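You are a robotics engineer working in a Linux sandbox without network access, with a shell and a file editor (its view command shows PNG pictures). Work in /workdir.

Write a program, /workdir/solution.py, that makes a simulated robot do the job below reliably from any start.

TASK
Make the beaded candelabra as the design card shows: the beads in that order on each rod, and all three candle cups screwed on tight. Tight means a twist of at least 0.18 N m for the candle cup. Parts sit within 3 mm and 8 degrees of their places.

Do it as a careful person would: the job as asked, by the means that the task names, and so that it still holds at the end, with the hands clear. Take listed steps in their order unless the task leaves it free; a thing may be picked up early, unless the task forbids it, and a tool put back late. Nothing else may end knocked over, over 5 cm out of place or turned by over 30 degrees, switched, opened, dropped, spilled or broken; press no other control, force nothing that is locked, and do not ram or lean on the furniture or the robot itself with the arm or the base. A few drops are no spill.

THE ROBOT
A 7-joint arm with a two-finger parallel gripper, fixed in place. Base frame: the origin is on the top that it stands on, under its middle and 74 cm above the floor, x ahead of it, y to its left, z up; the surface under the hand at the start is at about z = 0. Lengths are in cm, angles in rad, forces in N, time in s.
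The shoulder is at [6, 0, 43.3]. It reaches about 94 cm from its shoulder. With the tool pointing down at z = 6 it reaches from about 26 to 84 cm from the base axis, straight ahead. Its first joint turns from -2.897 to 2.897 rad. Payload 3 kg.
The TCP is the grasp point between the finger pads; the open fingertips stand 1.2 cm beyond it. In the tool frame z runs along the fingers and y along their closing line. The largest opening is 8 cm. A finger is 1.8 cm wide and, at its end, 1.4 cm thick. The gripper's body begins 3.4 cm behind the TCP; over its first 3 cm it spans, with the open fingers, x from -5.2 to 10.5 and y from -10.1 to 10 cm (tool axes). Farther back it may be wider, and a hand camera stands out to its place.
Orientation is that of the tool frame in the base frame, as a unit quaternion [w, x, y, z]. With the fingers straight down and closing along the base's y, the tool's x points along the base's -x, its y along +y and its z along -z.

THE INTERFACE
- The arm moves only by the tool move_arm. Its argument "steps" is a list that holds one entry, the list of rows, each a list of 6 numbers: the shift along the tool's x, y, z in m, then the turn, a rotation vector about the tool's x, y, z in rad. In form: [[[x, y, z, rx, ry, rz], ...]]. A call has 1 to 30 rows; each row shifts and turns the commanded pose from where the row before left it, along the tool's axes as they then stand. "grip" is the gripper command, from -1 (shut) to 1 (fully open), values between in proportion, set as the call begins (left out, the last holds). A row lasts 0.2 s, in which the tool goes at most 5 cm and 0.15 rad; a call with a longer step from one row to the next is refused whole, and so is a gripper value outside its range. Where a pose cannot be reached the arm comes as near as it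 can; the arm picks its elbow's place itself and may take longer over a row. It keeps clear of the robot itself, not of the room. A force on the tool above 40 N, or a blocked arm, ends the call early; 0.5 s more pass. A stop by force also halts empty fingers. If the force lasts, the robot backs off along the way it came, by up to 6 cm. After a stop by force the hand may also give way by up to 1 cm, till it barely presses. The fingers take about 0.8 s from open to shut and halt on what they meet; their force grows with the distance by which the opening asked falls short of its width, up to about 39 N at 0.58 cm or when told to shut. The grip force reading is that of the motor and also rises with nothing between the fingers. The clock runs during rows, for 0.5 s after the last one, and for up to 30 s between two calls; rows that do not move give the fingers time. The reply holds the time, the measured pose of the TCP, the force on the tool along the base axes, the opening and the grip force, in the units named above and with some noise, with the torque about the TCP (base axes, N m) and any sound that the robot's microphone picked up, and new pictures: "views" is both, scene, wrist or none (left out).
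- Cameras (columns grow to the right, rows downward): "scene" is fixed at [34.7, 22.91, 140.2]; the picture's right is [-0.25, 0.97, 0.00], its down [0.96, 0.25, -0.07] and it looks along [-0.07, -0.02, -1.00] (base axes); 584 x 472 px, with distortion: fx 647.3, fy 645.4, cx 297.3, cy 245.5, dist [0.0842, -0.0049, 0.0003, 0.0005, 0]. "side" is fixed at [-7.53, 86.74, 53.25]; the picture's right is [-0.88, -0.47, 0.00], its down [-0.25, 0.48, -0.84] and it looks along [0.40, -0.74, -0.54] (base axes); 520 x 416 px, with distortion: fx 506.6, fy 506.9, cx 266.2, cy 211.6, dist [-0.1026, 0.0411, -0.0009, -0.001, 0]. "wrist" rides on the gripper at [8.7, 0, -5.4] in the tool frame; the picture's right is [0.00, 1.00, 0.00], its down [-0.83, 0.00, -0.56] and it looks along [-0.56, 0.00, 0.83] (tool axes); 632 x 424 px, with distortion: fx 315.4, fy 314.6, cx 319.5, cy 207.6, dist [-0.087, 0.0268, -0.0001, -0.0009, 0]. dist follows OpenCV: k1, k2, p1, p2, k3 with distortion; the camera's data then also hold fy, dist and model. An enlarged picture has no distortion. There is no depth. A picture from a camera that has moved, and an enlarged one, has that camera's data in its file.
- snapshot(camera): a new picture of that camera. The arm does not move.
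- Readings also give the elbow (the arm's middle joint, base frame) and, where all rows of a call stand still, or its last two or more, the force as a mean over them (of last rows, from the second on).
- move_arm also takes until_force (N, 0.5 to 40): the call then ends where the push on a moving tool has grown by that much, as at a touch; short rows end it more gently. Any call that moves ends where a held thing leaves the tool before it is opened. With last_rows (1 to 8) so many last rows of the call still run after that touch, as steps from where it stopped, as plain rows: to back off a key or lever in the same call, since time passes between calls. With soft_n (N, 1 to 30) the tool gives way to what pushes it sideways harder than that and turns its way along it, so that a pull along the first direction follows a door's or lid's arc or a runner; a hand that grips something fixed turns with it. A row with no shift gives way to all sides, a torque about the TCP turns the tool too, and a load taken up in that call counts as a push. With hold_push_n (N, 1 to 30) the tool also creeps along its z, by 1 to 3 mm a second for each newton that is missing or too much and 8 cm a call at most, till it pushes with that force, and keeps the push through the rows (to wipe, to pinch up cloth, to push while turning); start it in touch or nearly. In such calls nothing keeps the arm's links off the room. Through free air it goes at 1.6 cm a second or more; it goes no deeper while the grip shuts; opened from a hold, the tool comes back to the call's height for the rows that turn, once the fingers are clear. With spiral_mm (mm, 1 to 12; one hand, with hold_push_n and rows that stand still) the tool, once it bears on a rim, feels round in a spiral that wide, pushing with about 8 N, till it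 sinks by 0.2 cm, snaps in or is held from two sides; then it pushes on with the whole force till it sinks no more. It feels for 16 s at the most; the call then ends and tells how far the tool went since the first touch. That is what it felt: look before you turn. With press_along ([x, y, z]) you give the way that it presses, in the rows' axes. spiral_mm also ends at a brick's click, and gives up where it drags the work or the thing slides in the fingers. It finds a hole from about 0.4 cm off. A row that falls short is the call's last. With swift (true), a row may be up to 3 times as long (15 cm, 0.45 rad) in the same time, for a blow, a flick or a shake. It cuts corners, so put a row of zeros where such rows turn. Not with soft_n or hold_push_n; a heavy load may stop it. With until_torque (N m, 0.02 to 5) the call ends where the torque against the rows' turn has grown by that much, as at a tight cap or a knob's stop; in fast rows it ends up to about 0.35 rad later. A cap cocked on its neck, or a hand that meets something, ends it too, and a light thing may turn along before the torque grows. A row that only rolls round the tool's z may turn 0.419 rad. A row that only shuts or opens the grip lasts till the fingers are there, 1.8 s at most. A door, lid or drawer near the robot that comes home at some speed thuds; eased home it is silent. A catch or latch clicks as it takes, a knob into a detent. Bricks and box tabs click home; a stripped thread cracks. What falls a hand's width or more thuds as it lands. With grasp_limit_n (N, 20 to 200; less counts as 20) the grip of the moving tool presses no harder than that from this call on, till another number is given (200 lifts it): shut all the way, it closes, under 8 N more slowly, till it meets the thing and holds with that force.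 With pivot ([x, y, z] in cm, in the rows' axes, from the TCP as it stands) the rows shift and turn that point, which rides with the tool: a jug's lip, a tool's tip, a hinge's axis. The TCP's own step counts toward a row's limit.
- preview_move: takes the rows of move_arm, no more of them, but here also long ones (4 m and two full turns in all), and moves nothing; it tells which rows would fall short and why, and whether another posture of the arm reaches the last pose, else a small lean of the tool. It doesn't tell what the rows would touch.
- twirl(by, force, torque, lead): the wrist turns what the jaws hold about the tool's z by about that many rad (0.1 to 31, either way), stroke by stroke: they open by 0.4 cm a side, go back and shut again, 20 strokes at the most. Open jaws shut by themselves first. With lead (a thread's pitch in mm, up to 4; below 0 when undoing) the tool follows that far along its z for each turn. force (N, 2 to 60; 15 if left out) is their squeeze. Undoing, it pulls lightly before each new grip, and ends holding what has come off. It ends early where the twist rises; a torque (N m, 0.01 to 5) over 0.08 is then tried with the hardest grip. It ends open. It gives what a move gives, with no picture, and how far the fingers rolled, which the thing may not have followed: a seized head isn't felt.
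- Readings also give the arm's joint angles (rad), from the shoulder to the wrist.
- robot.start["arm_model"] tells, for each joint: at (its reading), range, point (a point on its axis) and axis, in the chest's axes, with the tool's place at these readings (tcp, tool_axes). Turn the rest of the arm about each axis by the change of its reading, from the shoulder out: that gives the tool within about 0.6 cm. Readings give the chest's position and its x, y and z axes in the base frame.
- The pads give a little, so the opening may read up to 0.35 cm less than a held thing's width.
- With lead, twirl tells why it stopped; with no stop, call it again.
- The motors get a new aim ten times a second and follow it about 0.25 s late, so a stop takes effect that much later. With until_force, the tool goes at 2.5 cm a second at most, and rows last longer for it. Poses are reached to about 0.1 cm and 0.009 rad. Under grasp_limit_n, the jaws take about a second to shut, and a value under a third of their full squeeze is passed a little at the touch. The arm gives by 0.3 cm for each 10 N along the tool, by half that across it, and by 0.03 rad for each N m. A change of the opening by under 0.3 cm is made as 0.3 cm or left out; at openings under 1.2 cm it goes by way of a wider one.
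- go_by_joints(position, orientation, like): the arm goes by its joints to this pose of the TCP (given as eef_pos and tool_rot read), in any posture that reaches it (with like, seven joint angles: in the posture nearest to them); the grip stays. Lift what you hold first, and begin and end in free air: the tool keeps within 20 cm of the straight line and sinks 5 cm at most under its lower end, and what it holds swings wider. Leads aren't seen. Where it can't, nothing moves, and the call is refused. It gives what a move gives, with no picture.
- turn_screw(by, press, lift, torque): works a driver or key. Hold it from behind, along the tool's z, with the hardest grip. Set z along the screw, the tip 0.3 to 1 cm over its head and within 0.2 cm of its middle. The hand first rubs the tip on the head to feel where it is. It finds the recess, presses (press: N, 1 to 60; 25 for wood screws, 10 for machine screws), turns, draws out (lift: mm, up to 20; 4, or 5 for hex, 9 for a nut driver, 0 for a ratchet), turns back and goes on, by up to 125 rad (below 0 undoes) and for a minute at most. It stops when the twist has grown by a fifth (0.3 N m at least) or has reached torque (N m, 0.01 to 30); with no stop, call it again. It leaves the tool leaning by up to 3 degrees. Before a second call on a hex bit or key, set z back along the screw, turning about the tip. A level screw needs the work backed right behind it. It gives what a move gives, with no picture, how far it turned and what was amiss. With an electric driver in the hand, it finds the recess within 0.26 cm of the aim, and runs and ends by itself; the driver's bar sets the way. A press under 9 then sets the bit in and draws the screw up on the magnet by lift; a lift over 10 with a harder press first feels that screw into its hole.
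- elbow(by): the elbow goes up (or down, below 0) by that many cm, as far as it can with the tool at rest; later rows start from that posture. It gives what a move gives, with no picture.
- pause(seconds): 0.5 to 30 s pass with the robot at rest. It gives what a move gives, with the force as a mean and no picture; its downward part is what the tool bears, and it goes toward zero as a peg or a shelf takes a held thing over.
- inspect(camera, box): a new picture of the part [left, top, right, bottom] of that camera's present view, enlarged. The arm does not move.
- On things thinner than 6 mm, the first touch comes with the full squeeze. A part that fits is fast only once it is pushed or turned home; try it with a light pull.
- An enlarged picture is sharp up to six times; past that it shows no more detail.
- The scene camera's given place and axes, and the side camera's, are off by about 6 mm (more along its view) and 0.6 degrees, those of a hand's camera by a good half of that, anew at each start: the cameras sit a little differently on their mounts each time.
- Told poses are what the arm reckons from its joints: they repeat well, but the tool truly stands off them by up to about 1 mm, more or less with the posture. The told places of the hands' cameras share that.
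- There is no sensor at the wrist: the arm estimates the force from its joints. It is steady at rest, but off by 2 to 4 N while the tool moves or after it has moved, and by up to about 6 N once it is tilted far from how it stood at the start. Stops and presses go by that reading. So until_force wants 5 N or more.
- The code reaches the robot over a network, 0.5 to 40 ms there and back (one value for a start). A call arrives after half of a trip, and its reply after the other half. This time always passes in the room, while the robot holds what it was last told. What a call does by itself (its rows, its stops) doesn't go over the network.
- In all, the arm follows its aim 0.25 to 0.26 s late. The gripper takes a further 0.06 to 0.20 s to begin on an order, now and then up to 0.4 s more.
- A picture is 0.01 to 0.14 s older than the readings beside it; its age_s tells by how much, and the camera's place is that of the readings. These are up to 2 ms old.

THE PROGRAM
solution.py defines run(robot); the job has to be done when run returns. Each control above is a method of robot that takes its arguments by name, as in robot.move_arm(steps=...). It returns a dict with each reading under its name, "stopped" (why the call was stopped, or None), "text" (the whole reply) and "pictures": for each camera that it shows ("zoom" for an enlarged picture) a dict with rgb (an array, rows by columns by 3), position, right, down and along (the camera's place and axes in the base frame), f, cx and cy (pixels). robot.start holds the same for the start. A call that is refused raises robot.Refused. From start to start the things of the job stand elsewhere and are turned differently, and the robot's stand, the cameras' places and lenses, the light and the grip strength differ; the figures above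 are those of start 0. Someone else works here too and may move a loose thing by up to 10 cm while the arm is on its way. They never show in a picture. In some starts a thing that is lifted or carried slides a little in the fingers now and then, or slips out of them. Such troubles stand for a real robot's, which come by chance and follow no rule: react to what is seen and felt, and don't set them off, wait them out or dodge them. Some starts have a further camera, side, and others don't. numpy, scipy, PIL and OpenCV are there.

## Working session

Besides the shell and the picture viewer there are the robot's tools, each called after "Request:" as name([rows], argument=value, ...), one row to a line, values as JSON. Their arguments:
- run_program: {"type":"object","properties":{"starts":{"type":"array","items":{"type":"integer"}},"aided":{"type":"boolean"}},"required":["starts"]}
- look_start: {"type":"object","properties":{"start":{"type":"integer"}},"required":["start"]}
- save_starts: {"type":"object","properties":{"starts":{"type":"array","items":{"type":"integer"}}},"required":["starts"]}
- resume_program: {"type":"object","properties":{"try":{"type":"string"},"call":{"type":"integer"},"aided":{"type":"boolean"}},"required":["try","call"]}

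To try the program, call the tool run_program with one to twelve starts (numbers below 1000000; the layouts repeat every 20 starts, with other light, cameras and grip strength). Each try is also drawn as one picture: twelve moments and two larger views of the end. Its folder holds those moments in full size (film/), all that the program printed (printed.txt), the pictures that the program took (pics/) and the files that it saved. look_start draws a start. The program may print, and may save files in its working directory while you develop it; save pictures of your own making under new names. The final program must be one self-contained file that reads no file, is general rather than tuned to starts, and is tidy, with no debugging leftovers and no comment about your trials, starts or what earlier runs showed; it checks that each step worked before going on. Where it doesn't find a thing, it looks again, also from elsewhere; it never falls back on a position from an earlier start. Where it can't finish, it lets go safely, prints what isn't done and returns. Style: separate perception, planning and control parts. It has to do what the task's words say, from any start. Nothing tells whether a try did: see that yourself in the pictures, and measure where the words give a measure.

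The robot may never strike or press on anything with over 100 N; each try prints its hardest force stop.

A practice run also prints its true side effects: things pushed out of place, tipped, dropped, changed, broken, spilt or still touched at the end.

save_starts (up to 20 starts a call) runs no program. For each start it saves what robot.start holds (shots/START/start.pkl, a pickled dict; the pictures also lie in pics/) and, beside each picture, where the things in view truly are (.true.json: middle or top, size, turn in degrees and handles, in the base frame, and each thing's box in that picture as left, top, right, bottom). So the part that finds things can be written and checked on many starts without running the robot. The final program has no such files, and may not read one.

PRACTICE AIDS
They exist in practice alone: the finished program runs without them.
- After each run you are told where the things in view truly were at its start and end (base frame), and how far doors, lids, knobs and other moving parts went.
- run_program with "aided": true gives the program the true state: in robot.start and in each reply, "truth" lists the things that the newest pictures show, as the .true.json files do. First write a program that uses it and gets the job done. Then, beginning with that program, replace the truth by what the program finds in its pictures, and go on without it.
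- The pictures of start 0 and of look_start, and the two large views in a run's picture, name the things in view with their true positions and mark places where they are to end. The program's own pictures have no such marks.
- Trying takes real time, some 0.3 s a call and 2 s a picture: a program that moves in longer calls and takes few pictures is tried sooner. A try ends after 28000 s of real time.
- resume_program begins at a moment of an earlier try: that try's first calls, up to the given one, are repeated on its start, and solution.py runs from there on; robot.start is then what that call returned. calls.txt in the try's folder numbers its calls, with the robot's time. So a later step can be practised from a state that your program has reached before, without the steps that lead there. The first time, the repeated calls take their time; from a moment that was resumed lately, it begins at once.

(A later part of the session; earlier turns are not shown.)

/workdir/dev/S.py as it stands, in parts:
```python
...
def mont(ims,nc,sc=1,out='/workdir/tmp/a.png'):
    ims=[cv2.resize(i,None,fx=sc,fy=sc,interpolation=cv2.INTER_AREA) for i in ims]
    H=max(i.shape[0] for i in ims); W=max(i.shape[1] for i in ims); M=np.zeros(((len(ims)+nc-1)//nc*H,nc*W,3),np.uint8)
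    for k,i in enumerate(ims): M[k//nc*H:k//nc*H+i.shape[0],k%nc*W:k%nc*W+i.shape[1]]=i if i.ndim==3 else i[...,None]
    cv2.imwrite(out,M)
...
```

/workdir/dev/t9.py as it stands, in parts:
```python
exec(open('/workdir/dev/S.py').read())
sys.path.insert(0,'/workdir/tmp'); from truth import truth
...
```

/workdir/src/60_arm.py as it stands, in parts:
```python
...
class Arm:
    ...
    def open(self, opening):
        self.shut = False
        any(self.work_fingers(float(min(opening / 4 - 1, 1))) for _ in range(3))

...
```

```bash
cd /workdir; cat src/60_arm.py; cat dev/debug.py; cat dev/S.py; cat dev/build.sh
```

```text
# ======================================================================================
# Control
# ======================================================================================

STILL = [0.0] * 6
FAST_TURN = 0.145       # rad a row
TOUCH_N, SLIDE_N, BUMP_N, STRAIN_N = 6, 7, 9, 17


class Setback(Exception):
    """A step did not work. The job goes on after a fresh look at the table."""


MISHAPS = (Setback, ValueError, IndexError, cv2.error)      # the last three come of pictures that make no sense


class Arm:
    """The robot's controls in terms of poses. Rows start from the commanded pose, kept in `aim`."""

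    def __init__(self, robot):
        self.robot, self.reading = robot, robot.start
        self.aim, self.shut = self.pose, False

    @property
    def pose(self):
        turned = Rotation.from_quat(np.roll(self.reading["tool_rot"], -1))
        return Pose(np.array(self.reading["eef_pos"], float), turned.as_matrix())

    @property
    def joints(self):
        return np.array(self.reading["joint angles"], float)

    @property
    def holding(self):
        return self.shut and self.reading["finger_gap"] > 0.5

    def ask(self, control, **arguments):
        """The reply of one of the robot's controls. A refusal is a setback."""
        try:
            return control(**arguments)
        except self.robot.Refused as refusal:
            raise Setback(f"a call was refused: {refusal}") from refusal

    def run(self, rows, **options):
        self.reading = self.ask(self.robot.move_arm, steps=[rows], **options)
        return not self.reading["stopped"]

    @staticmethod
    def rows(start, goal, step, angle=0.1):
        shift, spin = start.way_to(goal)
        count = int(max(1, np.ceil(np.linalg.norm(shift) / step), np.ceil(np.linalg.norm(spin) / angle)))
        return [[*map(float, shift @ start.axes @ turn(spin * i / count) / count / 100), *map(float, spin / count)]
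                for i in range(count)]

    def can_reach(self, *poses):
        """Whether straight moves lead through these poses."""
        rows = [row for a, b in zip((self.aim, *poses), poses) for row in self.rows(a, b, 20)]
        return len(rows) <= 30 and "would fall short" not in self.ask(self.robot.preview_move, steps=[rows])["text"]

    def move(self, goal, step=3.0, angle=0.1, **options):
        """Goes straight to a pose, by `step` cm and `angle` rad a row. Tells whether it got there."""
        start, rows = self.aim, self.rows(self.aim, goal, step, angle)
        arrived = all(self.run(rows[i:i + 30], **options) for i in range(0, len(rows), 30))
        if not arrived:
            goal = start.nearest_on_way(goal, self.pose) if "row's line" in self.reading["stopped"] else self.pose
        self.take_aim(goal)
        return arrived

    def take_aim(self, expected):
        pose = self.pose
        near = np.linalg.norm(pose.position - expected.position) < 0.35
        self.aim = expected if near and turn_between(pose.axes, expected.axes) < 0.03 else pose

    def creep(self, goal, way, halts):
        """Comes up to a pose from the side `way`, taking out the arm's own error at each halt."""
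        correction = np.zeros(3)
        for distance in halts:
            wanted = goal.moved(distance * way)
            if not self.move(wanted.moved(correction), 0.5 if distance > 1.0 else 0.2, until_force=TOUCH_N):
                return False
            correction = self.aim.position - self.pose.position
        return True

    def swing(self, goal, stops):
        """Goes to a pose by turning the joints evenly from stop to stop. Tells whether the arm took that way."""
        path = joint_path([self.joints, *stops], SWING_STEP)
        poses = [*map(Pose, *forward_kinematics(path)[:2])][:-1] + [goal]
        for pose, like in zip(poses, path):
            try:
                self.reading = self.robot.go_by_joints(
                    position=pose.position.tolist(), like=like.tolist(),
                    orientation=np.roll(Rotation.from_matrix(pose.axes).as_quat(), 1).tolist())
            except self.robot.Refused:
                return False
            self.take_aim(pose)
            if self.reading["stopped"]:
                raise Setback("the arm was stopped on its way: " + self.reading["stopped"])
        return True

    def draw(self, shift):
        """Presses the fingertips on what they touch and keeps that push through a level shift."""
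        goal = self.aim.moved(shift)
        self.run([STILL] * 4 + self.rows(self.aim, goal, 0.26), hold_push_n=SLIDE_N, until_force=3 * SLIDE_N,
                 press_along=(-UP @ goal.axes).tolist())
        self.aim = self.pose

    def settle(self):
        self.run([STILL])

    def work_fingers(self, command, **options):
        """Gives the gripper a command. Tells whether it ran its course."""
        done = self.run([STILL], grip=command, **options)
        if not done:
            self.aim = self.pose
        return done

    def open(self, opening):
        self.shut = False
        any(self.work_fingers(float(min(opening / 4 - 1, 1))) for _ in range(3))

    def close(self, force=LIGHT_GRIP_N):
        self.shut = True
        return self.work_fingers(-1, grasp_limit_n=force)

    def screw(self, angle, rate=FAST_TURN, **options):
        """Turns along the thread. Returns how far it got."""
        start = self.aim
        goal = start.spun(angle).moved(-angle * THREAD_PITCH / (2 * np.pi) * UP)
        self.move(goal, angle=rate, until_force=STRAIN_N, **options)
        return turn_between(start.axes, self.aim.axes)

    def twist_after(self, angle):
        """Turns a short step along the thread and reads the twist."""
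        self.screw(angle)
        return self.reading["moment"][2]

    def idle_twist(self):
        """What the twist reads while the hand turns with nothing in its fingers."""
        return np.mean([self.twist_after(0.03) for _ in range(5)])

    def wring(self, angle, torque, idle):
        """Turns in short steps till the twist is that much over its idle reading. Returns the most it read."""
        twists, most = [idle] * 4, idle
        for _ in range(int(angle / 0.07)):
            twists.append(self.twist_after(0.07))
            if self.reading["stopped"]:
                break
            most = max(most, np.mean(twists[-4:]))
            if most > idle + torque:
                break
        return most


class Camera:
    """The hand camera, with its colours and its mount as learnt from the first pictures."""

    def __init__(self, arm):
        self.arm, self.palette, self.mount = arm, None, np.zeros(6)
        self.last = self.last_pose = None

    def picture(self):
        self.arm.settle()
        self.last = self.arm.ask(self.arm.robot.snapshot, camera="wrist")["pictures"]["wrist"]
        self.last_pose = self.arm.pose
        return self.last

    def box(self, point, radius):
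        """The part of the present view that shows a ball, or None if it is out of view."""
        view, point = View(self.last, self.mount), self.last_pose.to_base(self.arm.pose.to_tool(point))
        if view.depth(point) < 0.6 * np.linalg.norm(point - view.origin):
            return None
        pixel, half = view.project(point), max(radius * view.focal[0] / view.depth(point), 35)
        size, halves = np.array(view.rgb.shape[1::-1]) - 1, np.array([1.5, 1]) * half
        if np.any(pixel < 0.6 * half) or np.any(pixel > size - 0.6 * half):
            return None
        corner = np.clip(pixel - halves, 0, np.maximum(size - 2 * halves, 0))
        return [*corner.tolist(), *np.minimum(corner + 2 * halves, size).tolist()]

    def zoom(self, point, radius, kind=None):
        """An enlarged picture of a place, made ready for fitting."""
        self.arm.settle()
        box = self.box(point, radius)
        if box is None:
            raise Setback("the place to look at is out of view")
        view = View(self.arm.ask(self.arm.robot.inspect, camera="wrist", box=box)["pictures"]["zoom"], self.mount)
        return Evidence(view, point, self.palette.classes(view.rgb)[kind] if kind else None)




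# ---- development only ----
import pickle, time, functools, traceback
np.set_printoptions(precision=2, suppress=True, linewidth=200)
DBG = dict(n=0, calls=0, job=None)
def say(*a):
    j = DBG['job']; print('[%d %.0fs]' % (DBG['calls'], j.arm.reading['clock']), *a)
def wrap(owner, name, after=None, before=None):
    f = owner[name] if isinstance(owner, dict) else getattr(owner, name)
    def g(*a, **k):
        pre = before(*a, **k) if before else None
        t = time.process_time(); r = f(*a, **k); DBG['dt'] = time.process_time() - t; DBG['pre'] = pre
        if after: after(r, *a, **k)
        return r
    if isinstance(owner, dict): owner[name] = g
    else: setattr(owner, name, g)
G = globals()
def keep(tag, **d):
    DBG['n'] += 1; name = 'd%03d_%s.pkl' % (DBG['n'], tag); pickle.dump(d, open(name, 'wb')); return name[:4]
def pack(e):
    v = e.view; return dict(origin=v.origin, axes=v.axes, focal=v.focal, centre=v.centre, png=cv2.imencode('.jpg', v.rgb, [1, 97, cv2.IMWRITE_JPEG_SAMPLING_FACTOR, 0x111111])[1])
def _fit(r, kind, ev, guess, axes, span, likely=None):
    j = DBG['job']
    n = keep('fit', kind=kind, views=[pack(e) for e in ev], guess=guess, axes=axes, span=span, cast=j.camera.palette.cast, centre=r.centre, axis=r.axis, sightings=r.sightings, pose=(j.arm.pose.position, j.arm.pose.axes), held=j.arm.holding, gap=j.arm.reading['finger_gap'], score=r.score)
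    say(n, 'fit', kind, 'n%d' % len(ev), 'c', r.centre, 'd', r.centre - guess, 'ax', r.axis, 'sc %.2f' % r.score, '%.1fs' % DBG['dt'])
wrap(G, 'fit_part', _fit)
def _rod(r, e, rod, span):
    n = keep('rod', views=[pack(e)], tip=rod.tip.copy(), beads=rod.beads, design=rod.design, span=span, found=r[0][1])
    say(n, 'rod', triangulate([r[0]], rod.tip[2], 1.), 'sc %.2f' % r[1], 'free', triangulate([DBG.get('ls', r[0]), r[0]], None, 1.) if span < .5 else ''); DBG['ls'] = r[0]
wrap(G, 'fit_rod', _rod)
def _plan(name):
    def h(r, world, *a, **k):
        if DBG.get('quiet'): return
        if r is None: say(name, 'NONE', '%.1fs' % DBG['dt']); return
        A = r.pose.axes
        say(name, r.pose.position, 'yaw %.0f pitch %.0f roll %.0f' % tuple(np.degrees([np.arctan2(-A[0, 1], A[1, 1]), np.arcsin(A[2, 0]), np.arcsin(A[2, 1])])), 'cost %.1f' % r.cost, 'q', r.joints.round(1), '%.1fs' % DBG['dt'])
    wrap(G, name, h)
for _n in ('plan_grasp', 'plan_threading', 'plan_set_down', 'plan_look', 'plan_turning', 'plan_slide'): _plan(_n)
def _hold(r, j):
    say('hold', j.hold.centre, j.hold.axis, 'was', DBG['pre'].centre, DBG['pre'].axis, 'gap', j.arm.reading['finger_gap'])
wrap(Job, 'examine_hold', _hold, lambda j: j.hold)
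def _creep(r, arm, goal, way, halts):
    say('creep', r, 'left', arm.pose.position - goal.position, 'of %.2f' % halts[-1], 'F', arm.reading['ft_force'], 'tilt %.3f' % turn_between(arm.pose.axes, goal.axes))
wrap(Arm, 'creep', _creep)
wrap(Job, 'turn_cup', lambda r, j, rod, g, m: say('stroke %.1f' % rod.turned, 'free' if r else 'STOPPED', g.height, g.force, rod.stiff_strokes, rod.tight, m.position, j.arm.joints.round(1), 'F', DBG.get('F')))
wrap(Arm, 'screw', lambda r, arm, *a, **k: DBG.update(F=(arm.reading['ft_force'], arm.reading['moment'][2], arm.reading['gripper_force'], (arm.reading['stopped'] or '')[17:35])))
wrap(Arm, 'twist_after', lambda r, arm, a: DBG.setdefault('tw', []).append(r))
wrap(Arm, 'wring', lambda r, arm, a, t, idle: (say('WRING %.2f' % (r - idle), 'idle %.2f' % idle, 'N %.0f' % arm.reading['gripper_force'], np.array(DBG['tw']) - idle), DBG['tw'].clear()))
wrap(Arm, 'idle_twist', lambda r, arm: (say('IDLE %.2f' % r, np.array(DBG['tw'])), DBG['tw'].clear()))
wrap(G, 'grasp_cost', lambda r, *a: DBG.update(quiet=0), lambda *a: DBG.update(quiet=1))
wrap(Job, 'slide', lambda r, j, p, w: say('SLID', r, 'worth %.1f' % w, DBG.pop('from'), '->', p.centre), lambda j, p, w: DBG.update({'from': p.centre.copy()}))
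wrap(Job, 'fetch', before=lambda j, rod: say('==== fetch', rod.top_part.kind, rod.name))
wrap(G, 'onward_costs', lambda r, *a: (DBG.update(quiet=0), say('onward', r.round(1))), lambda *a: DBG.update(quiet=1))
def _int(r, j, pics):
    say('base', r.base.centre, '%.1f' % np.degrees(r.base.yaw), 'sc %.2f' % r.base.score, 'mount', j.camera.mount, ' '.join('%s(%.0f,%.0f)%.2f' % (p.kind, *p.centre[:2], p.score) for p in r.parts), '%.1fs' % DBG['dt'])
wrap(Job, 'interpret', _int, lambda j, pics: keep('survey', pics=[dict(p) for p in pics]))
class Spy:
    def __init__(s, r): s.r = r; s.start = r.start; s.Refused = r.Refused
    def __getattr__(s, n):
        def f(**k):
            try: r = getattr(s.r, n)(**k)
            except s.r.Refused as e:
                DBG['calls'] += 1; say('REFUSED', n, str(e)[:200]); raise
            DBG['calls'] += 1
            odd = [t for t in r['text'].split('\n') if not t.startswith(('clock', 'eef_pos', 'tool_rot', 'ft_force', 'moment', 'finger_gap', 'gripper_force', 'joint', 'elbow', 'chest', 'mean force', 'every row', 'fingers rolled', 'strokes', 'stops so far', 'hardest press'))]
            if n not in ('snapshot', 'inspect', 'twirl') and odd and 'changed by as much' not in odd[0] and 'torque grew' not in odd[0]: say('!!', n, r.get('eef_pos'), r.get('ft_force'), r.get('finger_gap'), [o[:230] for o in odd])
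            return r
        return f
wrap(Job, '__init__', lambda r, j, robot: DBG.update(job=j))
_print = print
def print(*a):
    if a[0] == 'Setback:':
        _print('[%d %.0fs]' % (DBG['calls'], DBG['job'].arm.reading['clock']), end=' ')
        if not isinstance(a[1], Setback): _print(traceback.format_exc())
    _print(*a)
_run = run
def run(robot):
    try: _run(Spy(robot))
    except Exception: print(traceback.format_exc())
    print(' ' * 2000 + 'END')
import glob,pickle,time,sys,os
for _f in sorted(glob.glob('/workdir/src/*.py')): exec(compile(open(_f).read(),_f,'exec'))
np.set_printoptions(precision=3,suppress=True,linewidth=170)
def draw(e,con):
    im=e.view.rgb[:,:,::-1].copy(); p,n,w,_=con
    for (x,y),k in zip(p[0],np.atleast_2d(w)[0]):
        if k>0.002: cv2.circle(im,(int(x*16),int(y*16)),16,(0,0,255),-1,cv2.LINE_AA,4)
    return im
def mont(ims,nc,sc=1,out='/workdir/tmp/a.png'):
    ims=[cv2.resize(i,None,fx=sc,fy=sc,interpolation=cv2.INTER_AREA) for i in ims]
    H=max(i.shape[0] for i in ims); W=max(i.shape[1] for i in ims); M=np.zeros(((len(ims)+nc-1)//nc*H,nc*W,3),np.uint8)
    for k,i in enumerate(ims): M[k//nc*H:k//nc*H+i.shape[0],k%nc*W:k%nc*W+i.shape[1]]=i if i.ndim==3 else i[...,None]
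    cv2.imwrite(out,M)
def L(f): return pickle.load(open(f,'rb'))
#!/bin/bash
# build.sh [extra files...]: debug build; "final" gives the plain program
cd /workdir; cat src/*.py > solution.py
if [ "$1" != final ]; then cat dev/debug.py "$@" >> solution.py; fi
python3 -m py_compile solution.py && wc -l solution.py
```

```bash
cd /workdir; ls runs/043_start1205/; ls runs/043_start1205/pics | grep png | awk '{printf "%s ", $1} END {print ""}' | sed 's/\.png//g; s/_zoom/z/g; s/_wrist/w/g' | fold -w 200; head -5 runs/043_start1205/calls.txt; wc -l runs/043_start1205/calls.txt
```

```text
calls.txt
film
film.png
pics
printed.txt
solution.py
000_scene 000_side 000w 008w 011w 015w 018w 021w 025w 028w 031w 035w 038w 041w 045w 048w 055w 059w 062w 065w 069w 072w 075w 079w 082w 085w 097z 104z 1144z 115z 1166w 1169w 1172w 1175w 1178w 1181w 1184
w 1187w 1190w 1193w 1196w 1199w 1202w 1208w 120z 1211w 1214w 1217w 1220w 1223w 1226w 1229w 1233w 1236w 123z 1242z 1249z 1254z 125z 1263z 1271z 136z 1387z 1390z 1396z 1408z 1432w 1435w 1438w 1441w 1444
w 1447w 1450w 1453w 1456w 1459w 1462w 1465w 1468w 1475w 1478w 1481w 1484w 1487w 1490w 1493w 1496w 1499w 149z 1502w 1508z 1516z 1521z 1530z 1539z 1545z 1555z 155z 1564z 1586w 1589w 1592w 1595w 1598w 16
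01w 1604w 1607w 1610w 1613w 1616w 1619w 1622w 1628w 1631w 1634w 1637w 1640w 1643w 1646w 1649w 1652w 1655w 165z 1661z 1670z 1676z 1685z 1692z 1699z 1704z 1707z 1709z 1718z 1726z 1732z 1741z 1749z 1754z
 1759z 1764z 1788w 1791w 1794w 1797w 1800w 1804w 1807w 1810w 1813w 1816w 1819w 1822w 1825w 182z 1831w 1834w 1837w 1840w 1843w 1846w 1849w 1852w 1855w 1858w 1864z 186z 1871z 1876z 1886z 188z 1894z 1900
z 1914z 1923z 1948w 1951w 1954w 1957w 1960w 1963w 1966w 1969w 1972w 1975w 1978w 1981w 1984w 198z 1990w 1993w 1996w 1999w 2002w 2005w 2008w 2011w 2014w 2017w 2023z 2031z 2036z 2046z 2056w 2059w 2062w 2
065w 2068w 2071w 2074w 2077w 2080w 2083w 2086w 2089w 2092w 2098w 209z 2101w 2104w 2107w 2110w 2113w 2116w 2119w 2122w 2125w 2134z 2140z 2149z 2157z 215z 2162z 2172z 2180z 2183z 2204w 2207w 2210w 2213w
 2216w 2219w 2222w 2225w 2229w 2232w 2235w 2238w 2241w 2247w 2250w 2253w 2256w 2259w 225z 2262w 2265w 2268w 2271w 2274w 2280z 2291z 2296z 2305z 2313z 2316z 2322z 2325z 2332z 2339z 2358w 235z 2361w 236
4w 2367w 2370w 2373w 2376w 2379w 2382w 2385w 2388w 238z 2391w 2394w 2400w 2403w 2406w 2409w 240z 2412w 2415w 2418w 2421w 2424w 2427w 2433z 2442z 2448z 2457z 2464z 2467z 2469z 2482z 2491z 2496z 2505z 2
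50z 2513z 2516z 2518z 2527z 2536w 2539w 2543w 2546w 2549w 2552w 2555w 2558w 2561w 2564w 2567w 2570w 2573w 2579w 2582w 2585w 2588w 2591w 2594w 2597w 2600w 2603w 2606w 2612z 261z 2622z 2627z 2637z 2647z
 2650z 2652z 2662z 266z 2674w 2677w 2680w 2683w 2686w 2689w 2692w 2695w 2698w 2701w 2704w 2707w 2710w 2716w 2719w 2722w 2725w 2728w 2731w 2734w 2737w 2740w 2743w 2749z 2763z 2765z 276z 2775w 2778w 278
1w 2784w 2787w 2791w 2794w 2797w 2800w 2803w 2806w 2809w 2812w 2818w 2821w 2824w 2827w 2830w 2833w 2836w 2839w 2842w 2845w 2853z 2855z 2864w 2867w 286z 2870w 2873w 2876w 2879w 2882w 2885w 2888w 2891w 
2894w 2897w 289z 2900w 2906w 2909w 2912w 2915w 2918w 291z 2921w 2924w 2927w 2930w 2933w 2941z 2943z 2952w 2955w 2958w 2961w 2964w 2967w 2970w 2973w 2976w 2979w 2982w 2985w 2988w 2994w 2997w 3000w 3003
w 3006w 3009w 3012w 3015w 3018w 301z 3021w 3030z 3032z 3040w 3043w 3046w 3049w 3052w 3055w 3058w 3061w 3064w 3067w 3070w 3073w 3076w 3082w 3085w 3088w 3091w 3094w 3097w 3100w 3104w 3107w 3110w 3119w 3
11z 3122w 3125w 3128w 3131w 3134w 3137w 3140w 3143w 3146w 3149w 3152w 3155w 3161w 3164w 3167w 3170w 3173w 3176w 3179w 317z 3182w 3185w 3188w 3197w 3200w 3203w 3206w 3209w 3212w 3215w 3218w 3221w 3224w
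 3227w 3230w 3233w 3239w 3242w 3245w 3248w 3251w 3254w 3257w 3260w 3263w 3266w 326z 3276w 3279w 3282w 3285w 3288w 3291w 3294w 3297w 3300w 3303w 3306w 3309w 3312w 3318w 3321w 3324w 3327w 332z 3330w 333
3w 3336w 3339w 3342w 3345w 3354w 3357w 335z 3360w 3363w 3366w 3369w 3372w 3375w 3378w 337z 3381w 3384w 3387w 3390w 3396w 3399w 3402w 3405w 3408w 3411w 3414w 3417w 3420w 3423w 3432w 3435w 3438w 3441w 3
444w 3447w 3450w 3453w 3457w 3460w 3463w 3466w 3469w 3475w 3478w 3481w 3484w 3487w 3490w 3493w 3496w 3499w 3502w 3511w 3514w 3517w 351z 3520w 3523w 3526w 3529w 3532w 3535w 3538w 3541w 3544w 3547w 3553
w 3556w 3559w 3562w 3565w 3568w 3571w 3574w 3577w 3580w 3589w 358z 3592w 3595w 3598w 3601w 3604w 3607w 3610w 3613w 3616w 3619w 3622w 3625w 3631w 3634w 3637w 363z 3640w 3643w 3646w 3649w 3653w 3656w 36
59w 373z 379z 382z 385z 394z 404z 409z 418z 428z 431z 433z 443z 449z 454z 463z 469z 472z 474z 483z 490z 496z 505z 511z 514z 517z 526z 534w 537w 540w 543w 546w 549w 553w 556w 559w 562w 565w 568w 571w 5
77w 580w 583w 586w 589w 593w 596w 599w 602w 605w 611z 619z 625z 634z 642z 648z 660z 672z 692w 695w 698w 701w 704w 707w 710w 713w 716w 719w 722w 725w 728w 735w 738w 741w 744w 747w 750w 753w 756w 759w 7
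62w 768z 777z 782z 791z 799z 808z 823z 
1 0.7 s move_arm
2 1.4 s move_arm
3 3.3 s go_by_joints
4 5.0 s go_by_joints
5 6.7 s go_by_joints
3577 runs/043_start1205/calls.txt
```

```bash
cd /workdir; cat > tmp/v1205.py <<'E'
exec(open('/workdir/dev/S.py').read())
ims=[]
for n in sys.argv[2:]:
    im=cv2.imread('%s/pics/%s_zoom.png'%(sys.argv[1],n)); im=cv2.resize(im,(480,320),interpolation=cv2.INTER_AREA); cv2.putText(im,n,(5,20),0,0.7,(0,0,255),2); ims.append(im)
mont(ims,4)
E
python3 tmp/v1205.py runs/043_start1205 505 511 514 517 526 611 642 648 660 672 483 443; cat runs/043_start1205/pics/526_zoom.json
```

```text
{"position": [26.77, 14.21, 27.37], "right": [0.0002, 0.9999, -0.0153], "down": [0.8809, 0.0071, 0.4733], "along": [0.4733, -0.0135, -0.8808], "f": 1869.8, "cx": 286.1, "cy": 543.3, "age_s": 0.038}
```

View /workdir/tmp/a.png

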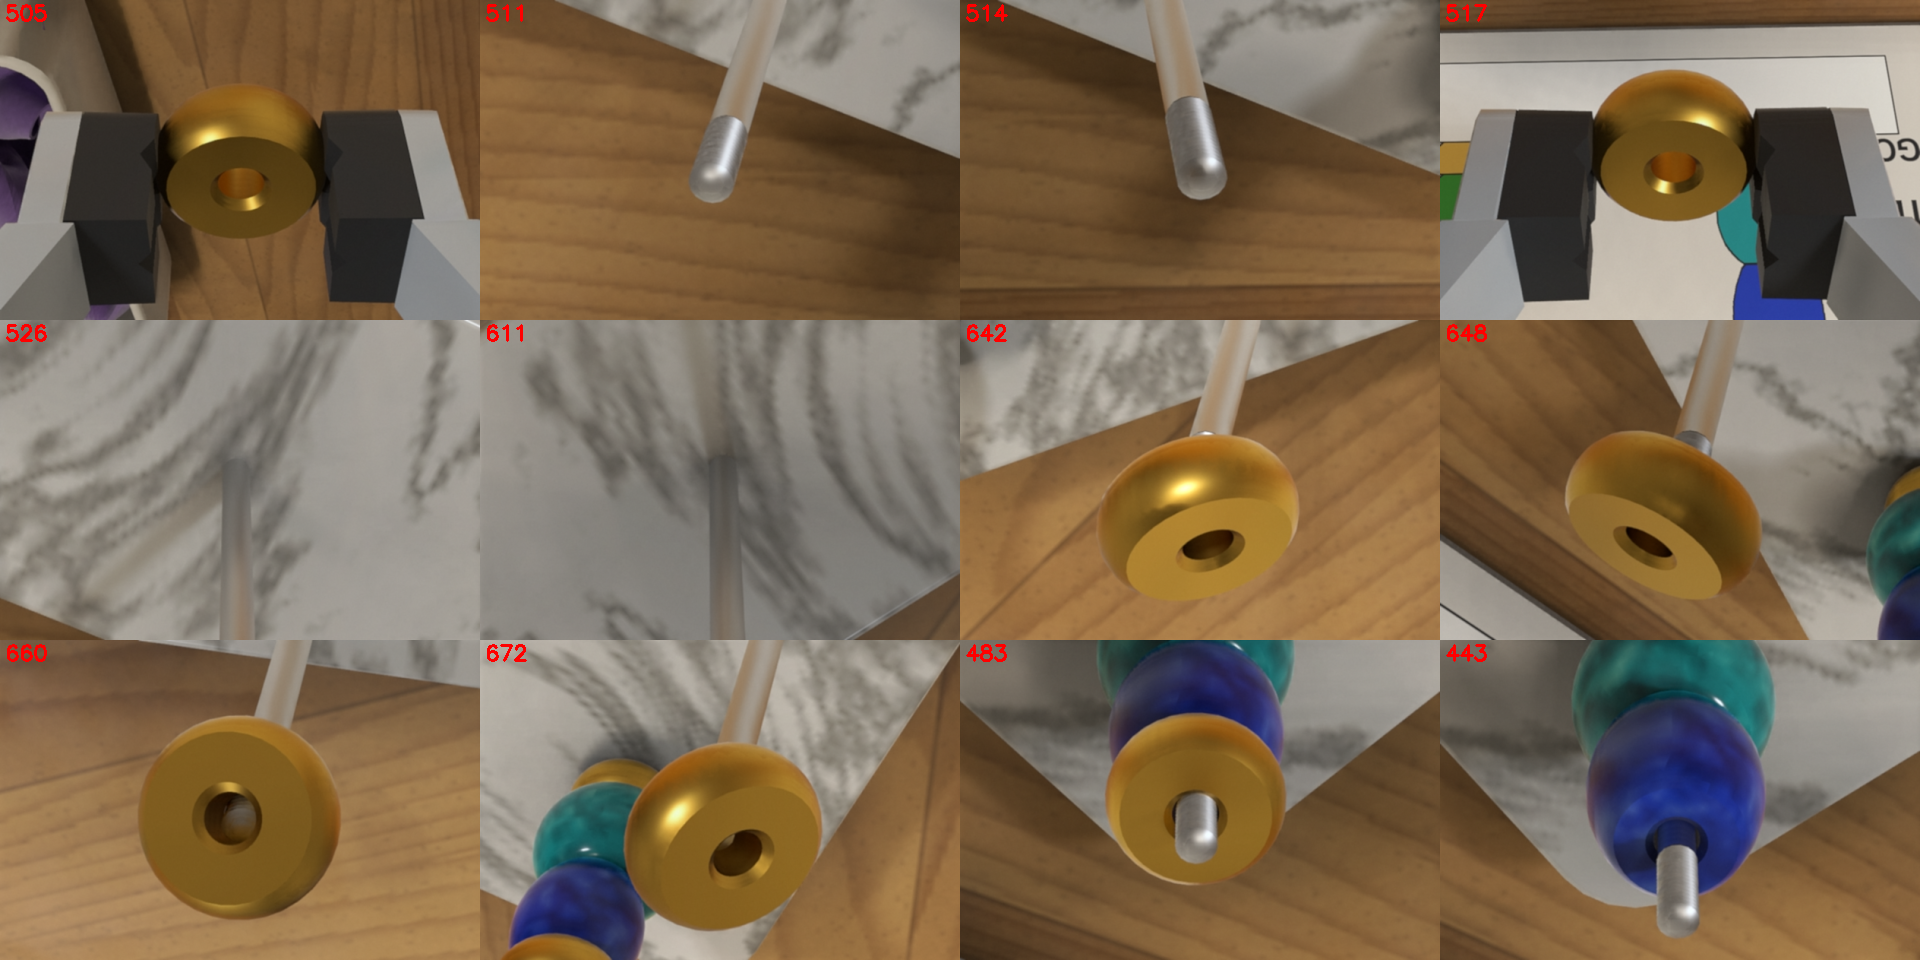

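```bash
cd /workdir; sed -n 505,530p runs/043_start1205/calls.txt; sed -n 465,484p runs/043_start1205/calls.txt; for n in 505 511 514 517; do cat runs/043_start1205/pics/${n}_zoom.json; echo; done
```

```text
505 557.9 s snapshot
506 559.1 s go_by_joints
507 559.8 s move_arm
508 559.8 s snapshot
509 560.9 s go_by_joints
510 561.6 s move_arm
511 561.6 s snapshot
512 562.7 s go_by_joints
513 563.5 s move_arm
514 563.5 s snapshot
515 564.6 s go_by_joints
516 565.3 s move_arm
517 565.3 s snapshot
518 566.5 s go_by_joints
519 567.2 s move_arm
520 567.2 s snapshot
521 568.3 s go_by_joints
522 569.0 s move_arm
523 569.0 s snapshot
524 570.8 s go_by_joints
525 572.5 s go_by_joints
526 574.3 s go_by_joints
527 576.0 s go_by_joints
528 576.7 s move_arm
529 576.7 s snapshot
530 578.0 s go_by_joints
465 525.6 s inspect
466 526.8 s move_arm
467 527.5 s move_arm
468 527.5 s inspect
469 528.3 s move_arm
470 528.3 s inspect
471 529.6 s move_arm
472 530.5 s move_arm
473 532.2 s move_arm
474 534.3 s move_arm
475 535.4 s move_arm
476 536.9 s move_arm
477 537.6 s move_arm
478 538.4 s move_arm
479 538.4 s inspect
480 539.2 s move_arm
481 540.3 s move_arm
482 541.4 s move_arm
483 543.4 s go_by_joints
484 545.3 s go_by_joints
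{"position": [42.84, -13.49, 25.25], "right": [0.985, -0.1724, -0.0016], "down": [-0.1494, -0.8581, 0.4912], "along": [-0.0861, -0.4836, -0.871], "f": 1049.5, "cx": 301.5, "cy": -152.3, "age_s": 0.029}
{"position": [27.46, 17.0, 28.97], "right": [-0.001, 1.0, 0.0096], "down": [0.886, -0.0035, 0.4637], "along": [0.4638, 0.009, -0.8859], "f": 1874.5, "cx": 645.5, "cy": 252.7, "age_s": 0.03}
{"position": [27.35, 12.54, 26.92], "right": [-0.0011, 1.0, 0.0094], "down": [0.8861, -0.0034, 0.4636], "along": [0.4636, 0.0088, -0.8861], "f": 1879.2, "cx": 112.2, "cy": 120.0, "age_s": 0.049}
{"position": [27.35, 12.54, 26.92], "right": [-0.0011, 1.0, 0.0094], "down": [0.8861, -0.0034, 0.4635], "along": [0.4635, 0.0088, -0.8861], "f": 1045.0, "cx": 292.3, "cy": -154.4, "age_s": 0.032}
```

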